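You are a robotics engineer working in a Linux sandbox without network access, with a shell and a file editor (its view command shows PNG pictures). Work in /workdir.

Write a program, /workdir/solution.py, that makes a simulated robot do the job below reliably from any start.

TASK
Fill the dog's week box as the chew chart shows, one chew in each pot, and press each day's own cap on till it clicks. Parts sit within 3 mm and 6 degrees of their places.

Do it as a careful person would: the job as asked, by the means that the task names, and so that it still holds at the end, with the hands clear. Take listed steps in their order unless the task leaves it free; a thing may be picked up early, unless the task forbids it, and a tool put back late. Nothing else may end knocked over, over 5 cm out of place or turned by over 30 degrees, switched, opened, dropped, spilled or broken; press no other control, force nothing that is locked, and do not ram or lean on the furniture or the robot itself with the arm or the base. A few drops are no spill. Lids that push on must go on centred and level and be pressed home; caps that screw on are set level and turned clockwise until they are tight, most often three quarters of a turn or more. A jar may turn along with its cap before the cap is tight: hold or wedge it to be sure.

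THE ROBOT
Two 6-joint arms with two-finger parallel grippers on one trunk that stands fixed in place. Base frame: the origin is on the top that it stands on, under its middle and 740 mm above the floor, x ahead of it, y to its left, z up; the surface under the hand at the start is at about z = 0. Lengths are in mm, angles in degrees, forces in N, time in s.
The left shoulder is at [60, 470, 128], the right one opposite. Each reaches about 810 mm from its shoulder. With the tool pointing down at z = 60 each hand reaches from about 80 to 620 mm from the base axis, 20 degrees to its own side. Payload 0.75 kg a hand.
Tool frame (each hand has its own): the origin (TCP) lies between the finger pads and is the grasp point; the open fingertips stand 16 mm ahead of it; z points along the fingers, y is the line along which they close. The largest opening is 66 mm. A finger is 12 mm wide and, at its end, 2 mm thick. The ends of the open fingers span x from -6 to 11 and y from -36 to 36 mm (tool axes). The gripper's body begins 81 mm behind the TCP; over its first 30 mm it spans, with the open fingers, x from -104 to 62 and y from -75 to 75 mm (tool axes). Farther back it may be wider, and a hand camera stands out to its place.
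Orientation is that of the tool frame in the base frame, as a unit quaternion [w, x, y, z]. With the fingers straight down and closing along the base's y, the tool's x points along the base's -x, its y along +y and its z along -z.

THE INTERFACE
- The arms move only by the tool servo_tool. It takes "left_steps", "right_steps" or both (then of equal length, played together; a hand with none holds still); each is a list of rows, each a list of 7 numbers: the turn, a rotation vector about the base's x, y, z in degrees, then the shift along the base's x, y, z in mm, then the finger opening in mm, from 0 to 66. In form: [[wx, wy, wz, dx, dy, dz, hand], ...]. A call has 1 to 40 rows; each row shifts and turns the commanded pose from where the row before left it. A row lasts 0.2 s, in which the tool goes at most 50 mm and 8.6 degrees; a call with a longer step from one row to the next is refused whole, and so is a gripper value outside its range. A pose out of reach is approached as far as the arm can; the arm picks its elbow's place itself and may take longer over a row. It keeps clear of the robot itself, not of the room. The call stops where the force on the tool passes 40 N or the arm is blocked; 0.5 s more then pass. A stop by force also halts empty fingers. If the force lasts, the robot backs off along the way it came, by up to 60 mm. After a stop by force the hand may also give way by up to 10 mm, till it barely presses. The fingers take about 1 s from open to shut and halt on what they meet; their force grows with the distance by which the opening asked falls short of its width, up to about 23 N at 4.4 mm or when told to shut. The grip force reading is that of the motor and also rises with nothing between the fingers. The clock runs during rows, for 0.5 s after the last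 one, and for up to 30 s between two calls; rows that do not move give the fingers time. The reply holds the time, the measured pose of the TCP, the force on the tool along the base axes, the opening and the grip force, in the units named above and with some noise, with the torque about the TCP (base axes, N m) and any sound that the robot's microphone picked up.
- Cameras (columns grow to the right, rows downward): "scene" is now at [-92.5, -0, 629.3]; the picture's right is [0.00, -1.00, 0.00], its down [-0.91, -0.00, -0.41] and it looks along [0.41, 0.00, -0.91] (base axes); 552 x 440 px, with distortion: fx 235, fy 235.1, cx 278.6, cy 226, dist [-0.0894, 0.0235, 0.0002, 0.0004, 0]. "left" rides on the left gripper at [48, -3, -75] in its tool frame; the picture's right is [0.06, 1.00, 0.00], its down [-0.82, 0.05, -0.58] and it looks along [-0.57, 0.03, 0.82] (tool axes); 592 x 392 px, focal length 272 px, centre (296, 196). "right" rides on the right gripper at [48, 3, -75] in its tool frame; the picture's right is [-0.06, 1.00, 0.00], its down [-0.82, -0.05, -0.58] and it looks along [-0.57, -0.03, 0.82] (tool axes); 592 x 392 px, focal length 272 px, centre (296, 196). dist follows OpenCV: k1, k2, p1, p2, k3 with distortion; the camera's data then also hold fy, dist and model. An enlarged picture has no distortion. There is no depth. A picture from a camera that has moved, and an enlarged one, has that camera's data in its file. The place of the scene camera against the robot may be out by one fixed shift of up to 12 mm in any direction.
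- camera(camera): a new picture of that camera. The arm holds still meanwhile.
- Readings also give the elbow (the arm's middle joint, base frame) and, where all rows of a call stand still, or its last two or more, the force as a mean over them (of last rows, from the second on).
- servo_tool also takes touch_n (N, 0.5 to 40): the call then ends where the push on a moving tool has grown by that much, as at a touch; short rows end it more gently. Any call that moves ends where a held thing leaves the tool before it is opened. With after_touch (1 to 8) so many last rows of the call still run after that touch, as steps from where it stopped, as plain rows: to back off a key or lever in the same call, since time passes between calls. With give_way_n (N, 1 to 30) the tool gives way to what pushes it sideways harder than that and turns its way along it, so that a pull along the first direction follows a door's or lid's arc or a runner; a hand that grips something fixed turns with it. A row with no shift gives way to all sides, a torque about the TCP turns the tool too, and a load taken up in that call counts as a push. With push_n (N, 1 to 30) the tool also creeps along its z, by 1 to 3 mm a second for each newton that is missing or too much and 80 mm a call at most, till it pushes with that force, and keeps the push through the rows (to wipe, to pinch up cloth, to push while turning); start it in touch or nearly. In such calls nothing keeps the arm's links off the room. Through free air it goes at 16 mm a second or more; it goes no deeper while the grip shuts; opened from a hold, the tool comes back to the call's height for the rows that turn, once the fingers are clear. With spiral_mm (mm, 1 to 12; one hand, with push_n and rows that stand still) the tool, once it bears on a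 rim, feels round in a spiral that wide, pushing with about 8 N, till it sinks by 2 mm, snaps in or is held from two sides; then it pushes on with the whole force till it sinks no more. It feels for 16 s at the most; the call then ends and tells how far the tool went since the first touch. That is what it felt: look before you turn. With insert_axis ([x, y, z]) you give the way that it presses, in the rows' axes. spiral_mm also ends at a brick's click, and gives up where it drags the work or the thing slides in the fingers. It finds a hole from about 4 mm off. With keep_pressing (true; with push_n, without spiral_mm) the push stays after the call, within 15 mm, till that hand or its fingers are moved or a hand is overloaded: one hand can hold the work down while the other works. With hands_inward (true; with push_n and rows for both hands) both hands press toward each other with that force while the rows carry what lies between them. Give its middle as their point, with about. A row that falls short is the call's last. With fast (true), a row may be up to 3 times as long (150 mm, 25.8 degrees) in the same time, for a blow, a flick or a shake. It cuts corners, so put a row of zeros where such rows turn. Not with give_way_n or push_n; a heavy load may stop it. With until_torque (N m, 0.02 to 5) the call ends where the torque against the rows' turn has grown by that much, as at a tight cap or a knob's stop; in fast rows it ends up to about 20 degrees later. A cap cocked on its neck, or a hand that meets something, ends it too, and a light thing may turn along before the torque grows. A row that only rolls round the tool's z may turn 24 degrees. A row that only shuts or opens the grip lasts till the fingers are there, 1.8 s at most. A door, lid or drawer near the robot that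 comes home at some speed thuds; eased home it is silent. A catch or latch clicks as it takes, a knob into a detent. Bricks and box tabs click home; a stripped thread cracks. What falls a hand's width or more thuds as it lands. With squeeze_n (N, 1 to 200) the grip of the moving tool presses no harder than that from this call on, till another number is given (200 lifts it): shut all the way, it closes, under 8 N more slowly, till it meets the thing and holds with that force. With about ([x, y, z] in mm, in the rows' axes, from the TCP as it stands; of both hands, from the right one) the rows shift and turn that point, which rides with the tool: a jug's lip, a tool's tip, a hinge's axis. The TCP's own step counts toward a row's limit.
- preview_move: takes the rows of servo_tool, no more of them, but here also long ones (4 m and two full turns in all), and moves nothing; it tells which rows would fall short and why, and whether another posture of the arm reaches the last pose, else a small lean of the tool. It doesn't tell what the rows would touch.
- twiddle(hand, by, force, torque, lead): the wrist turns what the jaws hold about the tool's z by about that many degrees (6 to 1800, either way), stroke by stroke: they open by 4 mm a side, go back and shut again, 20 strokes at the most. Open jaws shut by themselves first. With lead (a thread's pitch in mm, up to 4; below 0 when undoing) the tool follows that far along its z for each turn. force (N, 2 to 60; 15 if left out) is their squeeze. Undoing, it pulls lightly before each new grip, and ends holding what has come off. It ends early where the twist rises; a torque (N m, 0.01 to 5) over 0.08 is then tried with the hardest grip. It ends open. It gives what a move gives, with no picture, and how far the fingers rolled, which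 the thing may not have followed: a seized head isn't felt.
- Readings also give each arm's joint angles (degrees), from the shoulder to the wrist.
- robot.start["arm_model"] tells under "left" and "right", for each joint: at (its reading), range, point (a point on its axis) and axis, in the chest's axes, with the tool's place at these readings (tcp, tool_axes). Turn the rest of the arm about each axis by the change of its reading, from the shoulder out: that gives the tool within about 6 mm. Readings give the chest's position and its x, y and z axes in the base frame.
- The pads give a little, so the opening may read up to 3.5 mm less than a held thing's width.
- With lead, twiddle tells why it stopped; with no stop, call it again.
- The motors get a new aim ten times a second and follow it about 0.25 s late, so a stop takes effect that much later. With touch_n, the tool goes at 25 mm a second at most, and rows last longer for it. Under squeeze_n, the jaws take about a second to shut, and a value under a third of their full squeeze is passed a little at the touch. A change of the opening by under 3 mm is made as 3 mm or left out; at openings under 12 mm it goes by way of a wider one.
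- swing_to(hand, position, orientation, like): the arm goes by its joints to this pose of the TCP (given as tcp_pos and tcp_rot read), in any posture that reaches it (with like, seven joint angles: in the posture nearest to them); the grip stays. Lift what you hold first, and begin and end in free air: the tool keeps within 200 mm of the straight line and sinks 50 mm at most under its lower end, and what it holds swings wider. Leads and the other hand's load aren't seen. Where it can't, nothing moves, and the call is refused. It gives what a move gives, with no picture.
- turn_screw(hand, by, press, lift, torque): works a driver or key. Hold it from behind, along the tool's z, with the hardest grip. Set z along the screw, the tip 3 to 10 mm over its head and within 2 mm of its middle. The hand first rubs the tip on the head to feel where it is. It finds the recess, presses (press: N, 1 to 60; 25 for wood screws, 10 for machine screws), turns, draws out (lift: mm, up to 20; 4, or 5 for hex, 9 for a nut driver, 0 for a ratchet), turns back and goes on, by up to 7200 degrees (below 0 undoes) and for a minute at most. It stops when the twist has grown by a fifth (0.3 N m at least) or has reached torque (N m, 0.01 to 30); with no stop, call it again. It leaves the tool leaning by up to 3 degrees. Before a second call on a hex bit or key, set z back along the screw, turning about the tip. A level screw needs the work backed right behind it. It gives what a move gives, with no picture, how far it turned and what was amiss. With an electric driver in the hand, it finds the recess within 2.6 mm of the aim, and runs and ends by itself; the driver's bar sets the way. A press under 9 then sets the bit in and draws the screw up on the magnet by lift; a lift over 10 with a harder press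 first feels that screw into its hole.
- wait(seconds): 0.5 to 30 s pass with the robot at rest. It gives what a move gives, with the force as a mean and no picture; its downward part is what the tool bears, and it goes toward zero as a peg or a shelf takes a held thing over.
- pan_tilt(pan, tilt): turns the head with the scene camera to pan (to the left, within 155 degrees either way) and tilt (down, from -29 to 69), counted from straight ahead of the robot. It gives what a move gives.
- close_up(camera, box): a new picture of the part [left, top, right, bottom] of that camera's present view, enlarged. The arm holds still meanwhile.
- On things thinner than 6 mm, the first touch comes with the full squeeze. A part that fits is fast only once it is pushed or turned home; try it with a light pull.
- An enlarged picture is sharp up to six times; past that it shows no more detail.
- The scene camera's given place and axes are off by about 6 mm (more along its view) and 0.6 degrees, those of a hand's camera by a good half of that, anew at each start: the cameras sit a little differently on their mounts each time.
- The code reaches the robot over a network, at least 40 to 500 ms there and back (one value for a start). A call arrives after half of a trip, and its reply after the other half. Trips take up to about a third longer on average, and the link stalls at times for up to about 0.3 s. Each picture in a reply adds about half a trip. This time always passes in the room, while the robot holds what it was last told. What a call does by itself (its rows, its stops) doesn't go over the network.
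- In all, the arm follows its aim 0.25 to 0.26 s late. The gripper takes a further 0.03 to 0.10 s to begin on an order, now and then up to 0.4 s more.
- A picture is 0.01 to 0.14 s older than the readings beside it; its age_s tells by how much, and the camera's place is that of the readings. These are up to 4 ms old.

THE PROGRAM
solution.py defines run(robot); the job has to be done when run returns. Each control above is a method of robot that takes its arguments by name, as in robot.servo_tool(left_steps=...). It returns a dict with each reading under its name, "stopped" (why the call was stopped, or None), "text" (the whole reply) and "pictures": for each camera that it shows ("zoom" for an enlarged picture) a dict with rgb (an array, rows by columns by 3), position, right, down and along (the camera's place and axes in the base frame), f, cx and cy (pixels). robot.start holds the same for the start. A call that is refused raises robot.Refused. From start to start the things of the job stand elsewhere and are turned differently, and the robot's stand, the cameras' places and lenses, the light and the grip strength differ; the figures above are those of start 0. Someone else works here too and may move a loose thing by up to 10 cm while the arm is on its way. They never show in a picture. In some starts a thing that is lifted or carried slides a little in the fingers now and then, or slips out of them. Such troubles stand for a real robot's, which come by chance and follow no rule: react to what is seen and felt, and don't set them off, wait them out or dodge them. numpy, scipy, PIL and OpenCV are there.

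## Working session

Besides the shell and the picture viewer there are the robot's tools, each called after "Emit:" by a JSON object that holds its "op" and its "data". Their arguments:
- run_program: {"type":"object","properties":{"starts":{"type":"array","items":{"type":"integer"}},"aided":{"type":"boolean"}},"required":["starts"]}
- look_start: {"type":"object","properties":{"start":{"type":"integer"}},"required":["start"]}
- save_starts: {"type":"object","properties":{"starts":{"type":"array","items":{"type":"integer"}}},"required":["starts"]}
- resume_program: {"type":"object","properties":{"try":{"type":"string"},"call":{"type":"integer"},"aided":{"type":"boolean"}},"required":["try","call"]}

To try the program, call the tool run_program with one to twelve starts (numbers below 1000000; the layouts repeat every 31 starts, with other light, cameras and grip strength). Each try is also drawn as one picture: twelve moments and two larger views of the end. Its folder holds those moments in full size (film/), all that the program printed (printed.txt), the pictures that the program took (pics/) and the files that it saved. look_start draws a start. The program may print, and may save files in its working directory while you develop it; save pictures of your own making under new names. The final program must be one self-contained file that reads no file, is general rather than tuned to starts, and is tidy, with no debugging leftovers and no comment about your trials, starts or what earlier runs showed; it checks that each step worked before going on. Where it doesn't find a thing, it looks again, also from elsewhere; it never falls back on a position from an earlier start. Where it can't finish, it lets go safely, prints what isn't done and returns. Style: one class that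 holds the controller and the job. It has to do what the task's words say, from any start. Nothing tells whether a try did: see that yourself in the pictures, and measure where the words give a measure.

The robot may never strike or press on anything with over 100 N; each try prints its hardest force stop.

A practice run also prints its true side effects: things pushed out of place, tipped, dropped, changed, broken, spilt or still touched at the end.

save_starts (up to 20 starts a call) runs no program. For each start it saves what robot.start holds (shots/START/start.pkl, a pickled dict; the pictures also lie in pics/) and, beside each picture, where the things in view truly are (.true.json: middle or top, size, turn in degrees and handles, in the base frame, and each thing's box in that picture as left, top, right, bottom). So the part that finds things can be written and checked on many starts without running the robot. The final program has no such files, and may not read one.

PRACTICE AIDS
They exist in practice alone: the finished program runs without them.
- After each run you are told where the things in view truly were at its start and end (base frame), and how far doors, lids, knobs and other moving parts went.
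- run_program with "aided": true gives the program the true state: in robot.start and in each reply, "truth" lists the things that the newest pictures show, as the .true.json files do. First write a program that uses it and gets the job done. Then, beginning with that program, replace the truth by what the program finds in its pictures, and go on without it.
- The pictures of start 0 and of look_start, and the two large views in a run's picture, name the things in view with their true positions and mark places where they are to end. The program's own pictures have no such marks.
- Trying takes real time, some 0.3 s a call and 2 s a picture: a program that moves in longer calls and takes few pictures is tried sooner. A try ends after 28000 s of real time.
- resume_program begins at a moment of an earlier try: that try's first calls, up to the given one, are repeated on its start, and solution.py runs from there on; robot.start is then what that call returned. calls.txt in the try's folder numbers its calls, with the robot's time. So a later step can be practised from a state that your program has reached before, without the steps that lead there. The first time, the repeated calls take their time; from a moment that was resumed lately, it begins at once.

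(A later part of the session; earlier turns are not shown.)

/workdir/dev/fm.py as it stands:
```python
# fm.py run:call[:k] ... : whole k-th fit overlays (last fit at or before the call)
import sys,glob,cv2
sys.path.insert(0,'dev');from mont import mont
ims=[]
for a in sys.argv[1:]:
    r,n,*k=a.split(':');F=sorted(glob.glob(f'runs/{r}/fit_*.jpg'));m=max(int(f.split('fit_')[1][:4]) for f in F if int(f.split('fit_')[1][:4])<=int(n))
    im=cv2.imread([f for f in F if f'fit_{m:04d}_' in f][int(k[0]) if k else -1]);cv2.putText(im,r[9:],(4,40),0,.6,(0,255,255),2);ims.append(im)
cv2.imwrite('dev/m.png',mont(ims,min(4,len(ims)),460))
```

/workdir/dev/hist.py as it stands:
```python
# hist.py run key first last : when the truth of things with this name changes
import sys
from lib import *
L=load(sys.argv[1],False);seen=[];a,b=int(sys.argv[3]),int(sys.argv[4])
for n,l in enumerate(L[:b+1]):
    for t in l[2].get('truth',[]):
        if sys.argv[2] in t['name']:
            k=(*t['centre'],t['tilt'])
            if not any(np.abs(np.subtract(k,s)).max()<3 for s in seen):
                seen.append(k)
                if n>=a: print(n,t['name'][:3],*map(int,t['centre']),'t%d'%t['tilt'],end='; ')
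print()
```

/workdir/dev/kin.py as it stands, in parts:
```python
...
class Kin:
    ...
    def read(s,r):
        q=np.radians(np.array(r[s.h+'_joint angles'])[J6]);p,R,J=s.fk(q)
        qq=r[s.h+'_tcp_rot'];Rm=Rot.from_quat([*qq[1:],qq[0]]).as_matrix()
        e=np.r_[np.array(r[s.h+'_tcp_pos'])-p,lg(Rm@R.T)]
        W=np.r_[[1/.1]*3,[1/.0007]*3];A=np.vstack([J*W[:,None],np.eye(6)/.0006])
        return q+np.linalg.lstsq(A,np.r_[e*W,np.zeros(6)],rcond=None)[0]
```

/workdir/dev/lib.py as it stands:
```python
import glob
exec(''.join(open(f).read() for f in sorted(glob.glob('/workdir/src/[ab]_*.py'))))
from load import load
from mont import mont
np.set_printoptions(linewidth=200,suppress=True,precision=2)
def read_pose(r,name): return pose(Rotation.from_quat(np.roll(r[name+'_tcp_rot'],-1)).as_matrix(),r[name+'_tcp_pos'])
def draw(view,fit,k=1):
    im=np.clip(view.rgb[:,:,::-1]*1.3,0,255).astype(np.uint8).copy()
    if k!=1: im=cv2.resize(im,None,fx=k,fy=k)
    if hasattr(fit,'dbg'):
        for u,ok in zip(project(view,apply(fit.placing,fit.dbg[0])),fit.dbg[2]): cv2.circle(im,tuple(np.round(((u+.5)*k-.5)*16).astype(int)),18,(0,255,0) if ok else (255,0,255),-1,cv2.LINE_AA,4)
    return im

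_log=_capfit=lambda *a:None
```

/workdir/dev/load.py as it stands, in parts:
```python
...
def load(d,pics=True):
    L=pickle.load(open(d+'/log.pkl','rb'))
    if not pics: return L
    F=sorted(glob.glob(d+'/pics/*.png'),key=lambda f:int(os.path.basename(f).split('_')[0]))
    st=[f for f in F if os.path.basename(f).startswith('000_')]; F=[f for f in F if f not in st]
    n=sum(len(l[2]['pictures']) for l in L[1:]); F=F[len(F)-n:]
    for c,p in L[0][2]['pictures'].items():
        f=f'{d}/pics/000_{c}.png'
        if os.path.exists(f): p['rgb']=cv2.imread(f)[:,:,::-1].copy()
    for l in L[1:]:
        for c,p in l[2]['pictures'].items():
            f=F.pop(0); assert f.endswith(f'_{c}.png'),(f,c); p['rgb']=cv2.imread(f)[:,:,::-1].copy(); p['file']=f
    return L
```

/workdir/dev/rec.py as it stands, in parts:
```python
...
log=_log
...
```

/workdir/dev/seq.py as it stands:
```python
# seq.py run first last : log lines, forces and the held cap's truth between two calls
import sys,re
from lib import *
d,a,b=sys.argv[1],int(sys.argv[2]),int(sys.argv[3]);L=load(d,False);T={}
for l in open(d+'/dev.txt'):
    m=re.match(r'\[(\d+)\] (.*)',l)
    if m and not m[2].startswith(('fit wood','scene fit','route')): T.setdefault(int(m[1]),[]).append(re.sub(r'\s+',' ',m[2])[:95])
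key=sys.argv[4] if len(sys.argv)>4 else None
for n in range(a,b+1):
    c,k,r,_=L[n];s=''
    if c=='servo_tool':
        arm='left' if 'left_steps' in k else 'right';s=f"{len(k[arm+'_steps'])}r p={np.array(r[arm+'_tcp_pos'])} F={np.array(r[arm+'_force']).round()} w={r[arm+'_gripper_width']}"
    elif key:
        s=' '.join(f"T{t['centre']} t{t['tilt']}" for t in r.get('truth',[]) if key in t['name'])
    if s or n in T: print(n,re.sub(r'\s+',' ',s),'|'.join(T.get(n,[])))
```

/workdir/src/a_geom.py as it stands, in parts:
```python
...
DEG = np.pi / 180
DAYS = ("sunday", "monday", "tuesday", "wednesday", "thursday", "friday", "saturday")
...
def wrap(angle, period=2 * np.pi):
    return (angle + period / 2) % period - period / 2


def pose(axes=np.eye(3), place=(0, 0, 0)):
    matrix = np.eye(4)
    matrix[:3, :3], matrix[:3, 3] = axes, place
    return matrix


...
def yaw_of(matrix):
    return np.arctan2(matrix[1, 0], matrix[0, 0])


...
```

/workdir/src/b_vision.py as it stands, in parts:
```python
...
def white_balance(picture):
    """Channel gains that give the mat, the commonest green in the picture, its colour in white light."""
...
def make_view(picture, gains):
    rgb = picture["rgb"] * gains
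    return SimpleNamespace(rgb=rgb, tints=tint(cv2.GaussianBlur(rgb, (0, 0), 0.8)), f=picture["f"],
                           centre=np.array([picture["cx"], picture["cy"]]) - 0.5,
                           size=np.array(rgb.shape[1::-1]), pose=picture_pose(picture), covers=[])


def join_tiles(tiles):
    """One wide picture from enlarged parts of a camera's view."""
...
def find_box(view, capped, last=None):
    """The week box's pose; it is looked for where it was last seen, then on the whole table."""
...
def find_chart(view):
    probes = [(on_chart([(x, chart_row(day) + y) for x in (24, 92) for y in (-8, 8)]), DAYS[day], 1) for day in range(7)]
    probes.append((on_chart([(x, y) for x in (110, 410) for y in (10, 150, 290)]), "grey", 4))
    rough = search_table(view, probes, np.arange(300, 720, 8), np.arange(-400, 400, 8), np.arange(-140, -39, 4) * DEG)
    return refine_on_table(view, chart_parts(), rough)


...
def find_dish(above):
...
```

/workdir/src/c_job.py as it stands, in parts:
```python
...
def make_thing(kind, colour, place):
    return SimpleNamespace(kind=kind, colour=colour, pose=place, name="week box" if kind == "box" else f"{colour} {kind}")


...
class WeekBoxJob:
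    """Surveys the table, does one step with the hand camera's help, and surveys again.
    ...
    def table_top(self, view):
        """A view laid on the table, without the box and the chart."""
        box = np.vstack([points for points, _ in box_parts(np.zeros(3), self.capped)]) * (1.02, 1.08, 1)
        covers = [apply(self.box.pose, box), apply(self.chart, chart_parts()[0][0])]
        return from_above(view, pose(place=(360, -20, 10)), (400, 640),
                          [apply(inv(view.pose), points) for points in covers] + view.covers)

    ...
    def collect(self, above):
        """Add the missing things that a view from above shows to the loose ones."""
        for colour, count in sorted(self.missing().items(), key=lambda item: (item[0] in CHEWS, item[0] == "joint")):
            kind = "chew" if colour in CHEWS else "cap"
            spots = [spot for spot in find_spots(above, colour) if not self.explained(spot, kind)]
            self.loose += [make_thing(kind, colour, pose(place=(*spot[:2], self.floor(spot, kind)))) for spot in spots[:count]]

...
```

```bash
cd /workdir && python3 dev/fm.py 016_start25:26:0 016_start25:26 016_start28:13 016_start28:71 016_start37:121 016_start37:248 016_start41:111 016_start41:268 && cat dev/rec.py; sed -n 1,30p runs/016_start28/dev.txt | cut -c1-200
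```

```text
import pickle as _pk, os as _os, time as _time, traceback as _tb
_OUT=open('dev.txt','w')
np.set_printoptions(linewidth=220,suppress=True,precision=2)
def _log(*a): print(f'[{len(_R.log)-1}]',*[round(float(x),2) if isinstance(x,(float,np.floating)) else x for x in a],file=_OUT,flush=True)
log=_log
class _Rec:
    def __init__(s,robot):
        global _R; _R=s
        s._r=robot; s.start=robot.start; s.Refused=robot.Refused; s.log=[('start',{},s._strip(robot.start),'')]; s.tag=''; s.truth={}; s.now=[]; s._t(robot.start)
    def _t(s,r):
        if r.get('truth'): s.now=r['truth']; s.truth.update({t['name']:t for t in r['truth']})
    def _strip(s,r):
        r=dict(r); r['pictures']={c:{k:v for k,v in p.items() if k!='rgb'} for c,p in r.get('pictures',{}).items()}; return r
    def __getattr__(s,n):
        f=getattr(s._r,n)
        def g(**k):
            r=f(**k); s.log.append((n,k,s._strip(r),s.tag)); s._t(r)
            if r.get('stopped'): log('STOPPED',r['stopped'])
            if r.get('heard'): log('SOUND',r['heard'])
            if n=='servo_tool':
                for l in r.get('text','').split('\n'):
                    if ':' not in l[:28] and l.strip() and 'joints allow' not in l: log('TEXT',l[:200])
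            return r
        return g
    def save(s): _pk.dump(s.log,open('log.pkl','wb'))
_fit=fit_outline;_N=[0];_FITS=[]
def fit_outline(view,parts,*a,**k):
    _DBG[:]=[];f=_fit(view,parts,*a,**k);n=len(_R.log)-1;_N[0]+=1;_R.fit=f
    if view.size[0]>1000: return f
    _FITS.append((n,view.pose,parts[0][1],a,f))
    im=(255*np.clip(view.rgb[:,:,::-1]/230,0,1)**.7).astype(np.uint8).copy()
    if _DBG:
        for u,ok in zip(project(view,apply(f.placing,_DBG[0])),_DBG[2]): cv2.circle(im,tuple(np.round(u*16).astype(int)),16,(0,255,0) if ok else (255,0,255),-1,cv2.LINE_AA,4)
    cv2.putText(im,f'{n} {parts[0][1]} {f.share:.2f}',(4,18),0,.6,(0,255,255),2)
    cv2.imwrite(f'fit_{n:04d}_{_N[0]:04d}.jpg',im,[1,80]);log('fit',parts[0][1],f.share)
    return f
def _surveyed(s,view):
    n=len(_R.log)-1;im=np.clip(view.rgb[:,:,::-1],0,255).astype(np.uint8).copy()
    for t in s.loose:
        u=project(view,apply(inv(view.pose),t.pose[:3,3]+(0,0,10))).astype(int);cv2.putText(im,t.colour[:3],tuple(u+(12,-12)),0,.5,(0,255,255),1)
    cv2.imwrite(f'sv_{n:04d}.jpg',im,[1,85])
    log('SURVEY box',s.box.pose[:2,3],yaw_of(s.box.pose)/DEG,'pots',''.join((s.chew_in_pot(view,d) or '-')[0] for d in range(7)),'filled',sorted(s.filled),'capped',sorted(s.capped),'loose',' '.join('%s(%d,%d)'%(t.colour[:3],*t.pose[:2,3]) for t in s.loose))

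def _capfit(view,colour,expected,placing,edges,within):
    n=len(_R.log)-1;_N[0]+=1;d=inv(expected)@placing
    im=(255*np.clip(view.rgb[:,:,::-1]/230,0,1)**.7).astype(np.uint8).copy()
    for u in project(view,apply(placing,np.vstack([ring(20,16,32),ring(21.5,0,32)]))): cv2.circle(im,tuple(np.round(u*16).astype(int)),14,(0,255,255),-1,cv2.LINE_AA,4)
    cv2.putText(im,f'{n} {colour} {edges:.2f} {within:.2f}',(4,18),0,.6,(0,255,255),2)
    cv2.imwrite(f'fit_{n:04d}_{_N[0]:04d}.jpg',im,[1,80]);log('capfit',colour,edges,within,'moved',d[:3,3],tilt_of(d)/DEG)
[0] route 14 cost 1.5 least 0.0
[2] route 14 cost 1.9 least 0.2
[11] scene fit wood 0.85
[11] scene fit grey 0.6
[11] SURVEY box [323.62 -14.69] -89.73 pots ------- filled [] capped [] loose sun(197,62) mon(419,-439) tue(320,-284) wed(66,-287) thu(222,-205) fri(449,-201) sat(50,-150) fle(180,317) ski(153,267) sk
[11] plan 6 joint chew 3.08 left [225.27 237.59  17.5   -1.05   0.  ] [140.   -20.    13.5   -1.57   0.  ] False
[11] route 13 cost 1.3 least 0.0
[13] fit joint 1.0
[13] route 2 cost 0.2 least 0.0
[15] fit joint 1.0
[17] fit joint 1.0
[18] line_up [ 0.44 -0.27]
[19] at grip [-0.5   0.53  0.85]
[21] route 12 cost 1.3 least 0.0
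[23] fit joint 1.0
[30] route 18 cost 1.9 least 0.0
[37] scene fit wood 0.85
[37] scene fit grey 0.61
[37] SURVEY box [323.56 -14.69] -89.73 pots ------- filled [] capped [] loose sun(197,62) mon(419,-439) tue(320,-284) wed(66,-287) thu(222,-205) fri(449,-201) sat(50,-150) fle(180,317) ski(153,267) sk
[37] plan 6 joint chew 0.15 right [114.41   7.78  13.5    1.57   0.  ] [ 335.51 -152.63   42.5     1.05    0.  ] True
[37] route 18 cost 2.1 least 0.1
[39] fit joint 1.0
[39] route 2 cost 0.5 least 0.1
[41] fit joint 1.0
[43] fit joint 1.0
[44] line_up [ 0.1  -0.07]
[46] at grip [ 1.2  -0.24  0.64]
[48] route 13 cost 2.7 least 0.1
[50] fit joint 1.0
[50] fit wood 0.88
```

View /workdir/dev/m.png

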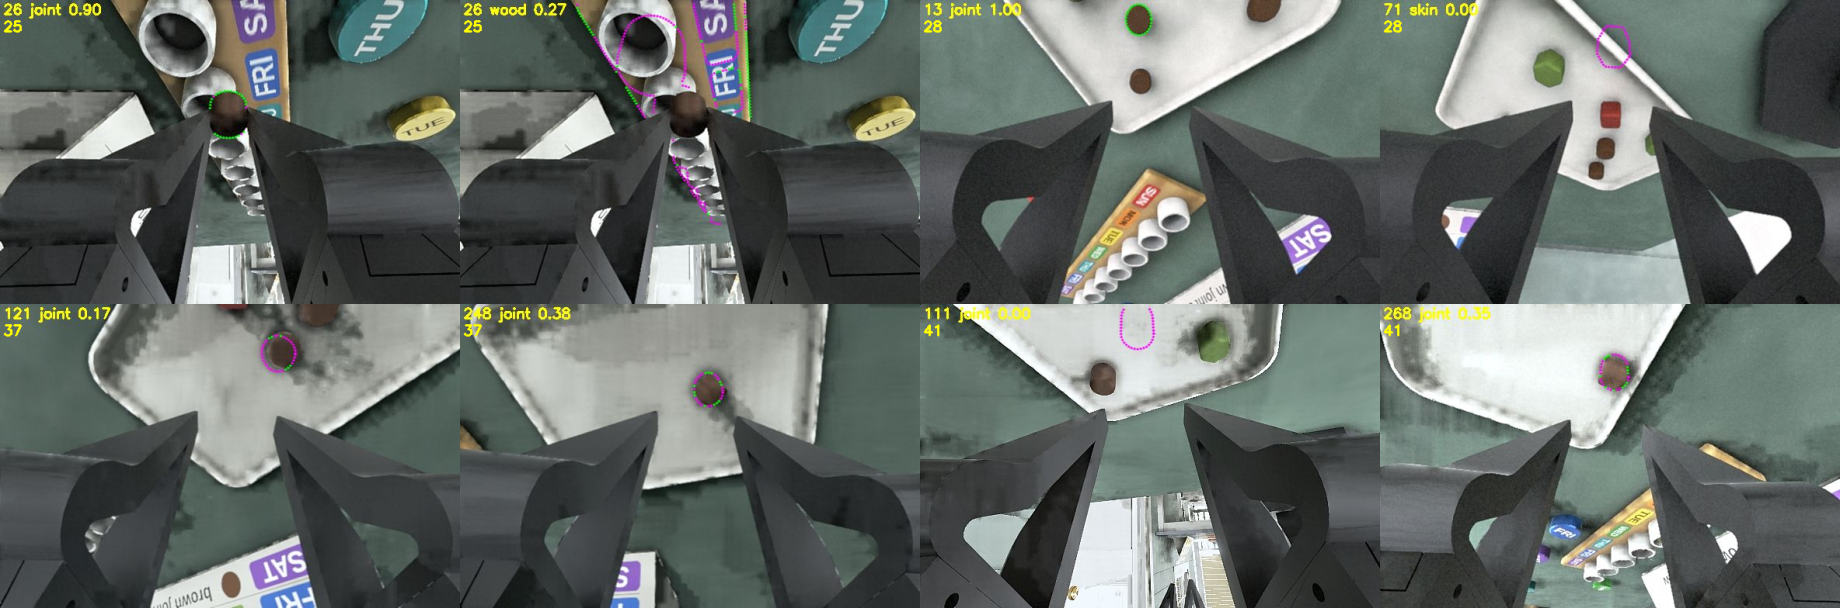

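```bash
cd /workdir && cd dev && python3 hist.py ../runs/016_start37 joint 0 280; python3 seq.py ../runs/016_start37 118 186 | cut -c1-190 | grep -v "^1[0-9][0-9]  *$" | head -70; grep SURVEY ../runs/016_start37/dev.txt | sed -n 4,8p | sed 's/.*loose//' | sed 's/sun.*sat([-0-9,]*)//'
```

```text
0 joi 275 338 12 t0; 0 joi 271 394 12 t0; 0 joi 313 318 12 t0; 0 joi 309 418 12 t0; 22 joi 312 419 65 t1; 23 joi 298 -99 67 t1; 25 joi 286 -103 57 t2; 27 joi 287 -103 53 t1; 28 joi 286 -103 50 t1; 33 joi 284 -100 41 t1; 36 joi 283 -100 22 t0; 90 joi 314 317 67 t1; 91 joi 289 -9 69 t1; 93 joi 288 -12 56 t3; 95 joi 285 -12 58 t2; 97 joi 285 -11 52 t2; 98 joi 286 -10 47 t2; 105 joi 285 -10 41 t2; 107 joi 284 -8 35 t2; 108 joi 284 -9 22 t0; 109 joi 288 -103 22 t0; 120 joi 277 369 12 t0; 181 joi 273 393 13 t13; 182 joi 272 396 13 t90; 185 joi 277 366 12 t0; 186 joi 278 365 65 t1; 187 joi 287 129 64 t1; 189 joi 290 124 54 t3; 193 joi 287 125 51 t2; 197 joi 287 126 40 t1; 200 joi 285 125 22 t0; 
119  SURVEY box [278.27 23.97] -89.41 pots ----jsj filled [4, 5, 6] capped [] loose sun(376,-237) mo|plan 3 joint chew 0.07 left [272.87 326.11 17.5 -0.79 0. ] [289.57 24.09 42.5 -1.04 0. ] 
120 19r p=[279.8 328.3 78.3] F=[ 3. -2. -3.] w=36.2 
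121  fit joint 0.17|TROUBLE the joint chew is not where it was
122 9r p=[278.8 328.7 95.6] F=[-2. 2. -0.] w=36.2 
123 19r p=[282.8 600. 196.3] F=[ 1. 2. -1.] w=62.2 
129  SURVEY box [278.28 23.98] -89.41 pots ----jsj filled [4, 5, 6] capped [] loose sun(376,-237) mo|plan 3 joint chew 0.45 right [ 364.79 -621.04 13.5 -0.52 0.17] [289.58 24.09 42.5 1.06 0.
130 12r p=[ 367.2 -622.1 114.5] F=[-1. -0. -3.] w=36.0 
131  fit joint 0.36|TROUBLE the joint chew is not where it was
132 12r p=[ 271.4 -592. 202.6] F=[-0. 1. -0.] w=62.0 
138  SURVEY box [278.28 23.98] -89.41 pots ----jsj filled [4, 5, 6] capped [] loose sun(376,-237) mo|plan 2 skin chew 0.25 left [229.95 406.2 17.5 -0.52 0. ] [289.11 70.09 42.5 -1.04 0. ] Tr
139 17r p=[237.4 409. 77.7] F=[ 2. -1. -5.] w=36.2 
140  fit skin 0.79
141 10r p=[234.2 419.5 49.5] F=[ 4. 2. -5.] w=36.2 
142  fit skin 1.0
143 10r p=[234.9 415.8 45. ] F=[ 5. -3. -4.] w=36.2 
144  fit skin 0.96
145 9r p=[239. 416.6 34.2] F=[ 4. -1. -3.] w=36.2 line_up [ 0.68 -1.18]
146 7r p=[240.3 415.6 34.6] F=[ 8. -1. -2.] w=36.2 line_up [-0.55 -0.13]
147 11r p=[236.2 416.4 27. ] F=[ 4. 1. -5.] w=36.2 at grip [ 0.55 -0.14 0.49]
148 2r p=[236.3 416.2 27.2] F=[ 4. -3. 0.] w=16.3 
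149 11r p=[236.9 415.5 79.1] F=[ 0. -2. -2.] w=16.3 
150 28r p=[291.1 72. 84.7] F=[-2. 2. -3.] w=16.3 
151  fit skin 0.93
152 9r p=[289.7 68.4 73.8] F=[ 1. -4. -0.] w=16.3 
153  fit skin 0.89|line_up [-1.46 2.42]
154 7r p=[288.7 70.1 73.8] F=[ 3. -5. -0.] w=16.3 
155  fit skin 0.93|line_up [-0.37 0.23]
156 8r p=[288.2 70.7 68.7] F=[ 4. -6. 0.] w=16.3 
157 7r p=[290. 70.9 68. ] F=[-1. 1. -2.] w=16.3 
158 7r p=[289.8 71.6 66.7] F=[-2. 4. -1.] w=16.3 
159  fit skin 0.89|line_up [-2.01 -0.78]
160 7r p=[287.9 71.1 67.1] F=[-1. 2. -2.] w=16.3 
161  fit skin 0.89|line_up [ 0.35 -0.51]
162 9r p=[287. 73.2 54.6] F=[ 0. 1. -2.] w=16.3 
163 7r p=[286.8 73.6 54.4] F=[ 2. -3. 0.] w=16.3 
164 7r p=[287.3 73.9 54. ] F=[ 2. -4. 0.] w=16.3 at release [-2.45 -0.55 29.31]
165 2r p=[287.3 73.4 54.1] F=[ 4. -4. 1.] w=24.2 
166 12r p=[289.6 70.4 80.2] F=[-1. 1. -2.] w=24.3 
167 2r p=[289.6 70.6 80.4] F=[-1. 4. -2.] w=36.3 
169 9r p=[290.3 69.5 96.4] F=[ 6. -8. 2.] w=36.3 
170 23r p=[282.8 596.1 192.6] F=[ 4. 2. -1.] w=62.3 
176  SURVEY box [278.27 23.97] -89.41 pots --s-jsj filled [2, 4, 5, 6] capped [] loose sun(376,-237)|plan 1 joint chew 0.11 left [271.73 368.9 17.5 0. 0. ] [288.62 116.08 42.5 -1.04 0. ] Tru
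177 15r p=[277.4 375.1 76.9] F=[ 1. -0. -4.] w=36.3 
178  fit joint 0.66
179 10r p=[278.3 368.4 52.1] F=[-1. -0. -2.] w=36.3 
180  fit joint 0.88
181 10r p=[286.2 366.1 36.9] F=[ 5. -2. 5.] w=36.1 line_up [-0.8 0.27]
182 11r p=[286.9 364.9 30.4] F=[ 1. -2. 2.] w=36.3 
183 8r p=[287.5 364. 27.5] F=[-1. -1. 0.] w=36.0 
184 7r p=[286.9 364.2 26.1] F=[ 2. -1. -1.] w=36.2 at grip [ 5.42 3.89 -0.06]
185 2r p=[287. 364.3 26.2] F=[ 3. -1. 0.] w=17.0 
186 11r p=[287.8 364.2 79.5] F=[-0. -0. -1.] w=17.0 
  fle(234,352) ski(229,406) joi(272,326) joi(268,381)
  fle(234,351) ski(229,406) joi(364,-621) joi(661,-656)
  fle(234,351) ski(229,406) joi(661,-655) joi(376,-621)
  fle(234,351) joi(662,-656) joi(271,368)
  fle(234,352) joi(268,384)
```

```bash
cd /workdir/dev && python3 hist.py ../runs/016_start25 flea 0 345; python3 seq.py ../runs/016_start25 286 342 | cut -c1-170
```

```text
0 fle 154 171 12 t0; 276 fle 155 169 66 t1; 277 fle 244 129 12 t90; 298 fle 254 128 12 t90; 318 fle 260 127 12 t90; 340 fle 261 127 60 t90; 341 fle 347 101 59 t91; 343 fle 354 103 54 t93; 
288  SURVEY box [339.99 -33.48] -91.57 pots -jsjjsj filled [1, 2, 3, 4, 5, 6] capped [] loose sun(26|plan 0 flea chew 0.03 left [249.35 130.46 17.5 -1.05 0. ] [355.07 104
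289 22r p=[249.9 125.2 76.8] F=[ 1. -2. 1.] w=36.2 
290  fit flea 0.94
291 10r p=[253.1 126.8 49.4] F=[ 3. -4. -1.] w=36.2 
292  fit flea 0.92
293 14r p=[249.5 127. 41.6] F=[-1. 3. -2.] w=36.2 
294  fit flea 0.72
295 9r p=[249.1 124.4 28.2] F=[-2. 4. -4.] w=36.2 line_up [ 0.12 -0.67]
296 8r p=[248.3 125.7 21.5] F=[ 0. -0. -3.] w=36.2 at grip [-0.34 0.04 0.32]
297 2r p=[249.3 125.6 22.2] F=[ 1. -0. -3.] w=19.0 
298 11r p=[251. 122.7 75.2] F=[ 2. -5. 0.] w=0.9 TROUBLE the flea chew has left the fingers
299 2r p=[250.9 122.8 75.2] F=[ 2. -2. -0.] w=0.9 
300 2r p=[250.9 122.8 75.2] F=[ 0. -1. -1.] w=10.9 
301 9r p=[252.3 121.8 89.3] F=[ 0. 1. -1.] w=10.9 
302 26r p=[266.5 584.2 190. ] F=[ 1. 1. -2.] w=61.6 
308  SURVEY box [339.98 -33.45] -91.58 pots -jsjjsj filled [1, 2, 3, 4, 5, 6] capped [] loose sun(26|plan 0 flea chew 0.06 left [259.94 130.08 17.5 -0.79 0. ] [355.09 104
309 22r p=[261.2 125.5 75.3] F=[-2. 2. -3.] w=35.6 
310  fit flea 0.85
311 10r p=[263.2 128.1 47.8] F=[ 1. -0. -0.] w=35.6 
312  fit flea 0.96
313 16r p=[259.7 128. 42.5] F=[-2. 1. -3.] w=35.6 
314  fit flea 0.72
315 9r p=[259.4 123.8 30. ] F=[ 0. -0. -2.] w=35.6 line_up [-0.46 -0.78]
316 9r p=[259.9 125.5 22.2] F=[ 0. 1. -2.] w=35.6 at grip [-0.43 -2.17 1.12]
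317 2r p=[259.7 125.7 22.6] F=[ 0. -1. -3.] w=18.6 
318 11r p=[261.1 123.2 75.5] F=[-0. 1. -1.] w=0.2 TROUBLE the flea chew has left the fingers
319 2r p=[261.2 123.2 75.6] F=[ 0. 0. -1.] w=0.2 
320 2r p=[261.3 123.2 75.6] F=[-2. 0. -1.] w=10.2 
321 9r p=[262.6 121.6 89.1] F=[ 0. -0. -2.] w=10.2 
322 25r p=[268. 582.2 190.5] F=[-0. 1. -1.] w=61.8 
328  SURVEY box [340. -33.45] -91.57 pots -jsjjsj filled [1, 2, 3, 4, 5, 6] capped [] loose sun(263,|plan 0 flea chew 0.08 left [266.98 129.6 17.5 -0.52 0. ] [355.08 104.
329 22r p=[269.1 124.5 74.7] F=[ 3. -7. 0.] w=35.8 
330  fit flea 0.76
331 10r p=[270.3 128.9 48. ] F=[-2. 4. -2.] w=35.8 
332  fit flea 0.95
333 14r p=[268.8 130.9 41.5] F=[-3. 3. -4.] w=35.8 
334  fit flea 0.97
335 9r p=[270.6 128.8 31.9] F=[-0. 0. -2.] w=35.8 line_up [-0.36 -0.23]
336 8r p=[270.7 129.6 28. ] F=[-1. 0. 2.] w=35.8 
337 8r p=[270.7 129.6 28. ] F=[-2. 0. 1.] w=35.8 
338 8r p=[270.7 129.6 28. ] F=[-4. 4. -1.] w=35.8 at grip [1.62 0.79 4.38]
339 2r p=[271.4 130.3 27.9] F=[-0. -0. 2.] w=15.2 
340 11r p=[272.6 129.5 75.9] F=[ 0. -1. -1.] w=15.2 
341 20r p=[354.1 96.1 75.2] F=[ 3. -5. 1.] w=15.2 
342  fit flea 0.94
```

```bash
cd /workdir && python3 dev/fm.py 016_start25:292 016_start25:294 016_start25:314 016_start25:334 016_start37:178 016_start37:180 016_start37:258 016_start41:221 && python3 - <<'E'
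import json,glob
t=json.load(open(glob.glob('shots/0/pics/*scene*.true.json')[0]))
t=t if isinstance(t,list) else t.get('things',t)
for x in t: print({k:v for k,v in x.items() if k!='box'})
E
```

```text
{'name': 'week box', 'centre': [163.0, -16.0, 18.0], 'size': [340.0, 85.0, 36.0], 'yaw': -87.0, 'tilt': 0, 'foot_top_z': [0.0, 36.0]}
{'name': 'flea chew', 'centre': [300.0, 313.0, 12.0], 'size': [20.0, 20.0, 16.0], 'yaw': -120.0, 'tilt': 0, 'foot_top_z': [4.0, 20.0]}
{'name': 'joint chew', 'centre': [318.0, 270.0, 12.0], 'size': [18.0, 18.0, 16.0], 'yaw': -95.0, 'tilt': 0, 'foot_top_z': [4.0, 20.0]}
{'name': 'skin chew', 'centre': [326.0, 361.0, 12.0], 'size': [19.0, 17.0, 16.0], 'yaw': -70.0, 'tilt': 0, 'foot_top_z': [4.0, 20.0]}
{'name': 'joint chew', 'centre': [345.0, 319.0, 12.0], 'size': [18.0, 18.0, 16.0], 'yaw': -45.0, 'tilt': 0, 'foot_top_z': [4.0, 20.0]}
{'name': 'joint chew', 'centre': [340.0, 233.0, 12.0], 'size': [18.0, 18.0, 16.0], 'yaw': -20.0, 'tilt': 0, 'foot_top_z': [4.0, 20.0]}
{'name': 'skin chew', 'centre': [271.0, 266.0, 12.0], 'size': [19.0, 17.0, 16.0], 'yaw': 5.0, 'tilt': 0, 'foot_top_z': [4.0, 20.0]}
{'name': 'joint chew', 'centre': [390.0, 319.0, 12.0], 'size': [18.0, 18.0, 16.0], 'yaw': 30.0, 'tilt': 0, 'foot_top_z': [4.0, 20.0]}
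{'name': 'sunday cap', 'centre': [477.0, -459.0, 8.0], 'size': [43.0, 43.0, 16.0], 'yaw': -14.0, 'tilt': 0, 'foot_top_z': [0.0, 16.0]}
{'name': 'monday cap', 'centre': [301.0, -234.0, 8.0], 'size': [43.0, 43.0, 16.0], 'yaw': 150.0, 'tilt': 0, 'foot_top_z': [0.0, 16.0]}
{'name': 'tuesday cap', 'centre': [378.0, -472.0, 8.0], 'size': [43.0, 43.0, 16.0], 'yaw': 163.0, 'tilt': 0, 'foot_top_z': [0.0, 16.0]}
{'name': 'wednesday cap', 'centre': [426.0, -227.0, 8.0], 'size': [43.0, 43.0, 16.0], 'yaw': -75.0, 'tilt': 0, 'foot_top_z': [0.0, 16.0]}
{'name': 'thursday cap', 'centre': [271.0, -73.0, 8.0], 'size': [43.0, 43.0, 16.0], 'yaw': 32.0, 'tilt': 0, 'foot_top_z': [0.0, 16.0]}
{'name': 'friday cap', 'centre': [154.0, -282.0, 8.0], 'size': [43.0, 43.0, 16.0], 'yaw': -75.0, 'tilt': 0, 'foot_top_z': [0.0, 16.0]}
{'name': 'saturday cap', 'centre': [341.0, -341.0, 8.0], 'size': [43.0, 43.0, 16.0], 'yaw': -69.0, 'tilt': 0, 'foot_top_z': [0.0, 16.0]}
{'name': 'chew dish', 'centre': [331.0, 295.0, 6.0], 'size': [200.0, 150.0, 12.0], 'yaw': -120.0, 'tilt': 0, 'foot_top_z': [0.0, 12.0]}
```

View /workdir/dev/m.png

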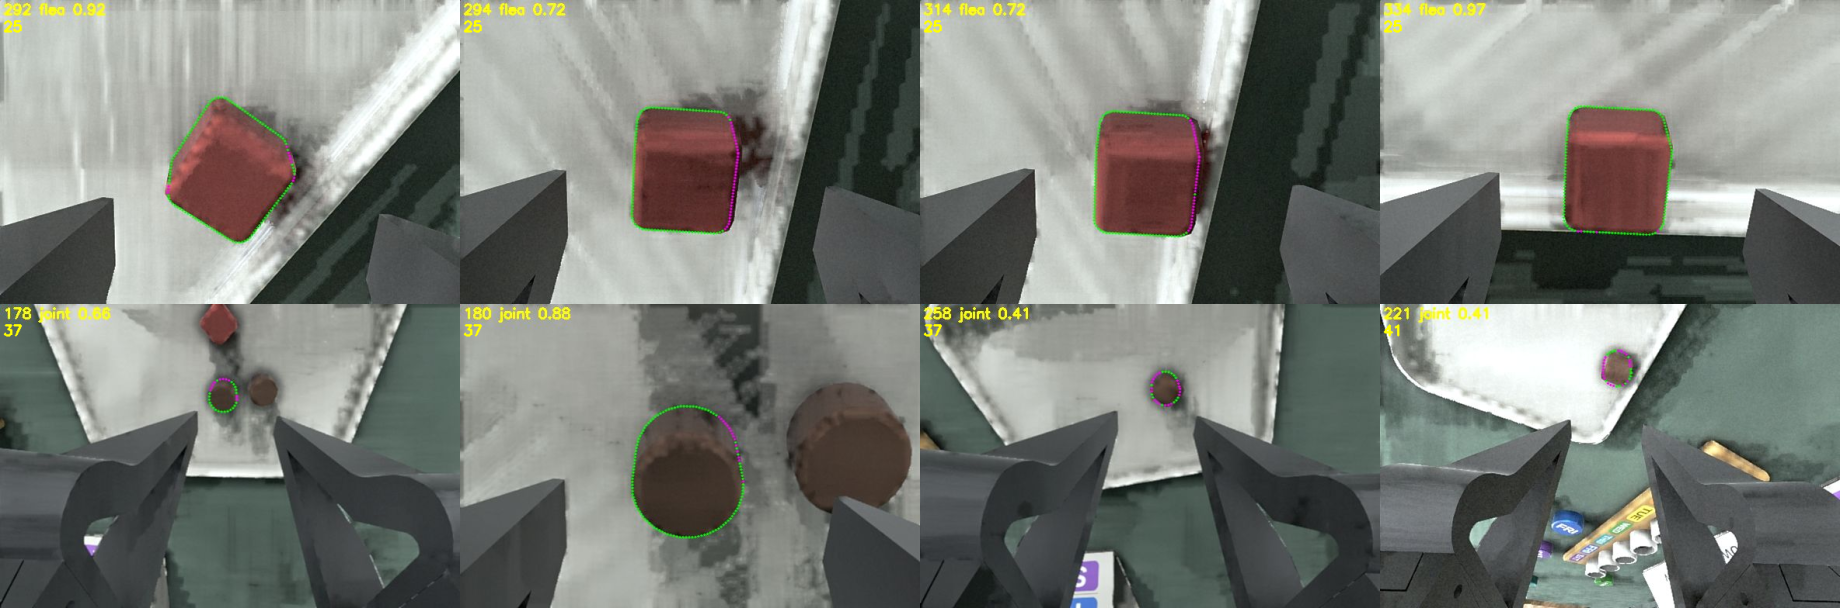

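```bash
cd /workdir && cat dev/t_replay.py; cat dev/mont.py; python3 dev/mont.py 1 1440 runs/016_start37/sv_0138.jpg
```

```text
# replays the surveys of a logged run through the current survey code
import sys,re,time
from lib import *
import lib
exec(open('src/c_job.py').read());_log=lambda *a:None;_surveyed=lambda *a:None
d=sys.argv[1];L=load(d);ns=[n for n in range(5,len(L)) if all(l[0]=='close_up' and l[1]['camera']=='scene' for l in L[n-5:n+1]) and L[n][1]['box'][:2]==[312,200]]
st={int(l[1:].split(']')[0]):eval(re.search(r'filled (\[.*?\])',l)[1]) for l in open(d+'/dev.txt') if 'SURVEY' in l}
class Fake:
    start=L[0][2];n=0
    def pan_tilt(s,**k): return s.start
    def close_up(s,**k): s.n+=1;return L[s.n][2]
r=Fake();job=WeekBoxJob(r);job.park=lambda arm:None;ims=[]
for n in ns:
    if n not in st: continue
    r.n=n-6;job.filled=set(st[n]);before=job.bare_box;t=time.time();job.survey()
    print(n,'occ',sorted(job.occupied),'cap',sorted(job.capped),'missing',dict(job.missing()),len(job.loose),'t %.1f'%(time.time()-t))
    if before and job.bare_box is not before:
        N=news(job.bare_box,before);b=job.bare_box.brightness;ims.append(np.clip(np.dstack([b,b,b+255*(np.abs(N.tints).sum(2)>0)]),0,255).astype(np.uint8))
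cv2.imwrite('dev/m.png',mont(ims[:16],4,400))
import sys,cv2,numpy as np
def mont(files,cols=3,w=None):
    ims=[cv2.imread(f) if isinstance(f,str) else f for f in files]
    if w: ims=[cv2.resize(i,(w,int(i.shape[0]*w/i.shape[1])),interpolation=cv2.INTER_AREA) for i in ims]
    H=max(i.shape[0] for i in ims); W=max(i.shape[1] for i in ims)
    out=np.zeros((H*((len(ims)+cols-1)//cols),W*cols,3),np.uint8)
    for k,i in enumerate(ims):
        y,x=k//cols*H,k%cols*W
        out[y:y+i.shape[0],x:x+i.shape[1]]=i
        if isinstance(files[k],str): cv2.putText(out,files[k].split('/')[-1][:-4],(x+3,y+14),0,0.45,(0,255,255),1)
    return out
if __name__=='__main__':
    cols=int(sys.argv[1]); w=int(sys.argv[2]) or None
    cv2.imwrite('dev/m.png',mont(sys.argv[3:],cols,w))
```

View /workdir/dev/m.png

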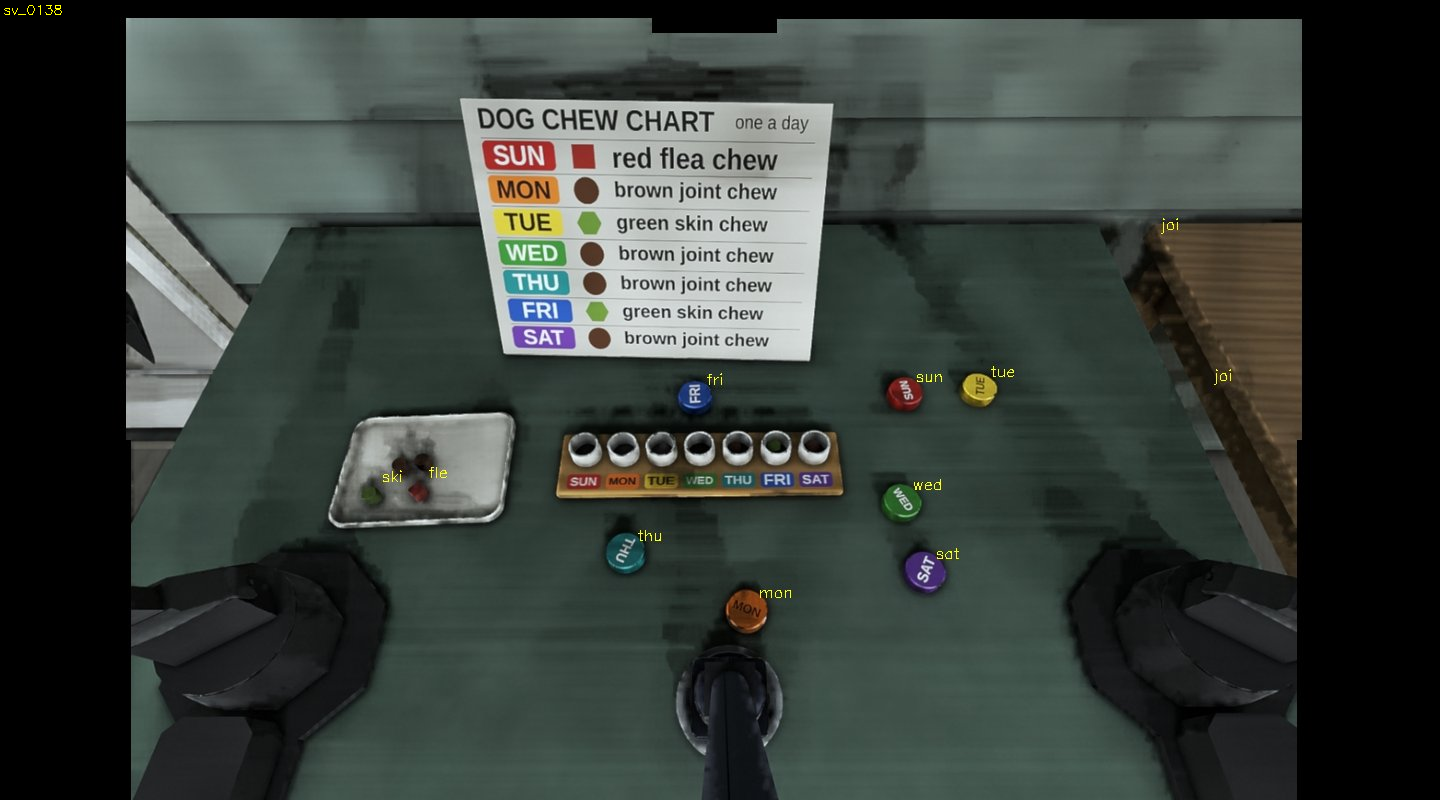

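```bash
cd /workdir && ls runs | tr '\n' ' '; cat dev/load.py; nproc; free -g | head -2; cat > dev/mk_sv.py <<'E'
# caches recorded surveys (view, box, chart, truth) in dev/sv/
import sys,re,os,pickle
from lib import *
from multiprocessing import Pool
os.makedirs('dev/sv',exist_ok=True)
def one(d):
    L=load(d);ns=[n for n in range(5,len(L)) if all(l[0]=='close_up' and l[1]['camera']=='scene' for l in L[n-5:n+1]) and L[n][1]['box'][:2]==[312,200]]
    last=None;out=0;prev=None
    for n in ns:
        T={}
        for l in L[n-5:n+1]:
            for t in l[2].get('truth',[]): T[(t['name'],*np.round(t['centre']))]=t
        T=list(T.values());key=sorted((t['name'],*t['centre']) for t in T)
        if not T or key==prev: continue
        prev=key
        p=join_tiles([l[2]['pictures']['zoom'] for l in L[n-5:n+1]]);v=make_view(p,white_balance(p))
        capped={DAYS.index(t['name'].split()[0]) for t in T if 'cap' in t['name'] and 34<t['centre'][2]<39}
        if len(capped)>1 and '016' not in d: continue
        box=find_box(v,capped,last);chart=find_chart(v);last=box
        if box is None or chart is None: print('no box',d,n);continue
        p['rgb']=np.clip(p['rgb']+.5,0,255).astype(np.uint8)
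        pickle.dump((p,box,chart,capped,T),open(f'dev/sv/{d[5:]}_{n:04d}.pkl','wb'));out+=1
    return out
ds=[d for d in sorted(glob.glob('runs/01[0-6]_start*')) if os.path.exists(d+'/log.pkl')]
with Pool(4) as P: print(P.map(one,ds,1))
E
timeout 560 python3 dev/mk_sv.py; du -sh dev/sv; df -h . | tail -1
```

```text
002_start1 004_start0 005_start0 006_start0 007_start19 007_start24 007_start26 007_start29 007_start3 007_start7 008_start0 009_start0 009_start19 009_start26 010_start10 010_start11 010_start12 010_start13 010_start14 010_start15 010_start18 010_start2 010_start22 010_start30 010_start5 010_start6 011_start0 011_start1 012_start0 013_start0 014_start0 015_start16 015_start17 015_start20 015_start21 015_start23 015_start4 015_start8 015_start9 016_start25 016_start27 016_start28 016_start32 016_start37 016_start41 016_start45 016_start49 import pickle,glob,cv2,os
def load(d,pics=True):
    L=pickle.load(open(d+'/log.pkl','rb'))
    if not pics: return L
    F=sorted(glob.glob(d+'/pics/*.png'),key=lambda f:int(os.path.basename(f).split('_')[0]))
    st=[f for f in F if os.path.basename(f).startswith('000_')]; F=[f for f in F if f not in st]
    n=sum(len(l[2]['pictures']) for l in L[1:]); F=F[len(F)-n:]
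    for c,p in L[0][2]['pictures'].items():
        f=f'{d}/pics/000_{c}.png'
        if os.path.exists(f): p['rgb']=cv2.imread(f)[:,:,::-1].copy()
    for l in L[1:]:
        for c,p in l[2]['pictures'].items():
            f=F.pop(0); assert f.endswith(f'_{c}.png'),(f,c); p['rgb']=cv2.imread(f)[:,:,::-1].copy(); p['file']=f
    return L
2
               total        used        free      shared  buff/cache   available
Mem:               3           0           3           0           0           3
[0, 0, 0, 0, 0, 0, 0, 0, 0, 0, 0, 0, 10, 13, 0, 0, 0, 11, 13, 10, 12, 12, 11, 11, 12, 25, 24, 4, 27, 17, 15, 21, 22]
892M	dev/sv
/dev/vda        252G  5.8G   76G   8% /
```

```bash
cd /workdir && cat > dev/t_sv.py <<'E'
# finds the loose things in the cached surveys and compares with the truth
import sys,pickle,os
from lib import *
from multiprocessing import Pool
exec(open('src/c_job.py').read());_log=lambda *a:None;_surveyed=lambda *a:None
START=load('runs/016_start25')[0][2]
class Fake: start=START
def job_for(f):
    p,box,chart,capped,T=pickle.load(open(f,'rb'));v=make_view(p,white_balance(p));job=WeekBoxJob(Fake)
    job.box,job.chart,job.capped=make_thing('box','wood',box),chart,capped
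    tb=[t for t in T if t['name']=='week box'][0];shift=box[:2,3]-tb['centre'][:2]
    loose=[t for t in T if t['name'].split()[-1] in('chew','cap') and t['centre'][2]<15 and t['centre'][2]>0]
    job.missing=lambda:Counter(t['name'].split()[0] for t in loose)-Counter(t.colour for t in job.loose)
    return job,v,loose,shift,T
def one(f):
    job,v,loose,shift,T=job_for(f);above=job.table_top(v);job.dish=find_dish(above);job.collect(above);out=[]
    for t in loose:
        c=t['name'].split()[0];d=[x.pose[:2,3]-shift-t['centre'][:2] for x in job.loose if x.colour==c]
        out.append((c,min(d,key=np.linalg.norm) if d else np.array([999,999]),t['centre']))
    td=[t for t in T if t['name']=='chew dish'][0]
    dish=np.r_[job.dish[:2,3]-shift-td['centre'][:2],wrap(yaw_of(job.dish)-td['yaw']*DEG,np.pi)/DEG] if job.dish is not None else np.full(3,np.nan)
    return f,out,dish
if __name__=='__main__':
    F=sorted(glob.glob('dev/sv/*.pkl'))[::int(sys.argv[1]) if len(sys.argv)>1 else 1]
    with Pool(2) as P: R=P.map(one,F)
    for kind in ('flea','joint','skin','day'):
        e=np.array([d for f,o,_ in R for c,d,_ in o if c.endswith(kind)]);n=np.linalg.norm(e,axis=1)
        print(kind,len(e),'mean',e[n<12].mean(0),'sd',e[n<12].std(0),'>8:',(n>8).sum(),'>12:',(n>12).sum())
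    D=np.array([d for *_,d in R]);print('dish',np.isnan(D[:,0]).sum(),np.nanmean(D,0),np.nanstd(D,0),np.nanmax(np.abs(D),0))
    print([(f[7:-4],c,int(np.linalg.norm(d))) for f,o,_ in R for c,d,_ in o if np.linalg.norm(d)>12][:30])
E
time python3 dev/t_sv.py; python3 - <<'E'
import pickle
L=pickle.load(open('/workdir/runs/010_start2/log.pkl','rb'));print([(l[0],l[1]) for l in L[:9]])
L=pickle.load(open('/workdir/runs/013_start0/log.pkl','rb'));print([(l[0],str(l[1])[:50],'truth' in l[2]) for l in L[:9]])
E
```

```text
[('start', {}), ('servo_tool', {'left_steps': [[-1.029313207551575, -0.6222833367020787, -0.14473769398414582, -1.7713370479402784, 3.425227467883488, 9.891104016185295, 66.0], [-0.04448657400373524, 0.04159371248080321, 2.007590453604379, -5.340785170607944, 34.1203892514815, -2.535326085558779, 66.0], [0.09566849879656794, 0.11171578319161644, 2.013160607363227, -5.173869480003418, 33.648268881976094, -3.520566879967106, 66.0], [0.09154365720265949, 0.09672938689572161, 2.0119013825460486, -5.166422221673656, 33.642988119909774, -3.2146374862381606, 66.0], [0.08948098679553251, 0.08474975393239151, 2.0109038740874863, -5.1585406431525485, 33.63828983379054, -2.944343722576349, 66.0], [0.08770647862271559, 0.07476647064370347, 2.010034354806544, -5.149629082956096, 33.63454230999042, -2.6925356145072215, 66.0], [0.08498940818679614, 0.06600092800678582, 2.009246194359728, -5.139538214845288, 33.63251579152359, -2.4513150603363556, 66.0], [0.2492387722990541, -0.04859207235227036, 1.9932018141437222, -4.7694629059269005, 34.22782722361944, -2.218596202309982, 66.0], [0.07928666058038625, 0.05898763583501432, 2.007857242801136, -5.177216838127094, 33.670019275947425, -1.9884220126609193, 66.0], [0.221742134302325, 0.46330189411864275, 2.007952872678701, -6.629628730562615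, 34.180231472587366, -1.7683416512492443, 66.0], [0.020437986220454153, 0.0482402876377764, 2.0080608603081047, -5.241302056915117, 33.497359473297934, -1.550371038528624, 66.0], [0.004089156543223374, 0.025429165090872615, 2.007868328751441, -5.232250303628916, 33.4777306729693, -1.3451061062860958, 66.0], [-0.00448701825436485, -0.004993015681488648, 2.0074715550679354, -5.217830483897501, 33.46207236580153, -1.1476650359843745, 66.0], [-0.3828525655723443, 1.6787376970726666, 2.006267133738774, -1.1065149806380532, 34.44060490092829, -9.548781783537208, 66.0], [0.1516802410546066, -0.9721990977691672, 2.0078638485490785, -2.0069849968548965, 35.42026224884046, 3.641169575647126, 66.0], [-0.024741409164707392, -0.07740650841811189, 1.20403551752556, -3.364401022616903, 20.69010896854286, -0.5728846335327091, 66.0], [-0.005719203315155336, -0.04202118474060062, 0.6019568671711601, -1.6908290255922225, 10.3280514117871, -0.28247186328974294, 66.0], [-0.0008773898439016673, -0.0143844242428577, 0.20064440845644327, -0.5645889293952564, 3.440058003441891, -0.09335206873694801, 66.0], [0.0, 0.0, 0.0, 0.0, 0.0, 0.0, 66.0], [0.0, 0.0, 0.0, 0.0, 0.0, 0.0, 66.0], [0.0, 0.0, 0.0, 0.0, 0.0, 0.0, 66.0], [0.0, 0.0, 0.0, 0.0, 0.0, 0.0, 66.0], [0.1308140055636007, -0.42127337885021077, 0.03091337815504213, -2.9405803346211883, -2.738569307877583, 2.3364365321543232, 66.0]]}), ('servo_tool', {'right_steps': [[0.4690840543021412, -0.2967869247959797, 0.02785069363242617, -2.412282686575338, -2.940901779738425, 0.6583832801443918, 66.0], [0.07283912347930604, -0.03827968747731146, -2.4983685340687942, -6.814927015264573, -29.571015413427006, -5.908590582349461, 66.0], [-0.04823186179476657, 0.07265778620027834, -2.504211659631076, -6.390492651605086, -29.127543430519836, -6.6275955510049585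, 66.0], [-0.04695638393112165, 0.05967725283206493, -2.5034189302194747, -6.398322710188836, -29.160623520629088, -6.423566320662388, 66.0], [-0.045149440318472615, 0.04731946606315947, -2.5027012094758767, -6.40669140006537, -29.192943996981285, -6.231396438098557, 66.0], [-0.23056890250486836, -0.0335920674015246, -2.5063471730135434, -6.1929595224851255, -29.884798201497233, -6.050183713237914, 66.0], [-0.042913545292541565, 0.0320665246179937, -2.499085832726766, -6.497588888837072, -29.274510933197064, -5.874467467388911, 66.0], [-0.03975943783298176, 0.018661741888541004, -2.498807858153226, -6.522702790139647, -29.296217108901544, -5.707980378351863, 66.0], [-0.038295752282082055, 0.0025995381238167877, -2.498382267972092, -6.549373030872289, -29.310849327370647, -5.548186395505809, 66.0], [-0.04066099237645291, -0.01585364791943702, -2.4978394930449523, -6.574608807788934, -29.317076306460763, -5.39325244136819, 66.0], [-0.048743438007415936, -0.035246159843299874, -2.497232027792857, -6.59440982882046, -29.31553414067821, -5.240348905948309, 66.0], [0.7523307344780205, 1.9902137382613894, -2.4955947806396743, -4.0210168601379905, -30.40669672704462, -14.003983392890689, 66.0], [-0.3517012179376549, -0.8900953114891089, -1.4981071077252914, -0.9042000743676795, -19.402765077196023, 1.487497484078773, 66.0], [0.00046708568155096324, -0.03569787461886187, -0.7488429200424013, -2.1153965617299946, -8.983128623882862, -1.5608052812584958, 66.0], [-0.0006186284172828352, -0.012201370347324665, -0.2496024986537592, -0.7057162396473018, -2.992194350879572, -0.5197249995728725, 66.0], [0.0, 0.0, 0.0, 0.0, 0.0, 0.0, 66.0], [0.0, 0.0, 0.0, 0.0, 0.0, 0.0, 66.0], [0.0, 0.0, 0.0, 0.0, 0.0, 0.0, 66.0], [0.0, 0.0, 0.0, 0.0, 0.0, 0.0, 66.0], [-0.13081461062118763, -0.4212730298924973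, -0.030906073407353647, -2.9404141558590595, 2.7384688238682884, 2.3357906938736335, 66.0]]}), ('pan_tilt', {'pan': 0, 'tilt': 58}), ('close_up', {'camera': 'scene', 'box': [0, 36, 216, 208]}), ('close_up', {'camera': 'scene', 'box': [168, 36, 384, 208]}), ('close_up', {'camera': 'scene', 'box': [336, 36, 552, 208]}), ('close_up', {'camera': 'scene', 'box': [0, 196, 216, 368]}), ('close_up', {'camera': 'scene', 'box': [168, 196, 384, 368]})]
[('start', '{}', True), ('servo_tool', "{'left_steps': [[-0.2510193489274999, -0.606517645", True), ('camera', "{'camera': 'left'}", True), ('servo_tool', "{'right_steps': [[0.9390757660267489, -0.743713964", True), ('camera', "{'camera': 'right'}", True), ('servo_tool', "{'right_steps': [[-0.41191380099474667, -0.5503352", True), ('wait', "{'seconds': 0.5}", True), ('wait', "{'seconds': 0.5}", True), ('wait', "{'seconds': 0.5}", True)]multiprocessing.pool.RemoteTraceback: 
"""
Traceback (most recent call last):
  File "/workdir/dev/t_sv.py", line 20, in one
    td=[t for t in T if t['name']=='chew dish'][0]
       ~~~~~~~~~~~~~~~~~~~~~~~~~~~~~~~~~~~~~~~~^^^
IndexError: list index out of range
"""

The above exception was the direct cause of the following exception:

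Traceback (most recent call last):
  File "/workdir/dev/t_sv.py", line 25, in <module>
    with Pool(2) as P: R=P.map(one,F)
                         ~~~~~^^^^^^^
IndexError: list index out of range

real	0m22.162s
user	0m30.252s
sys	0m3.769s
```

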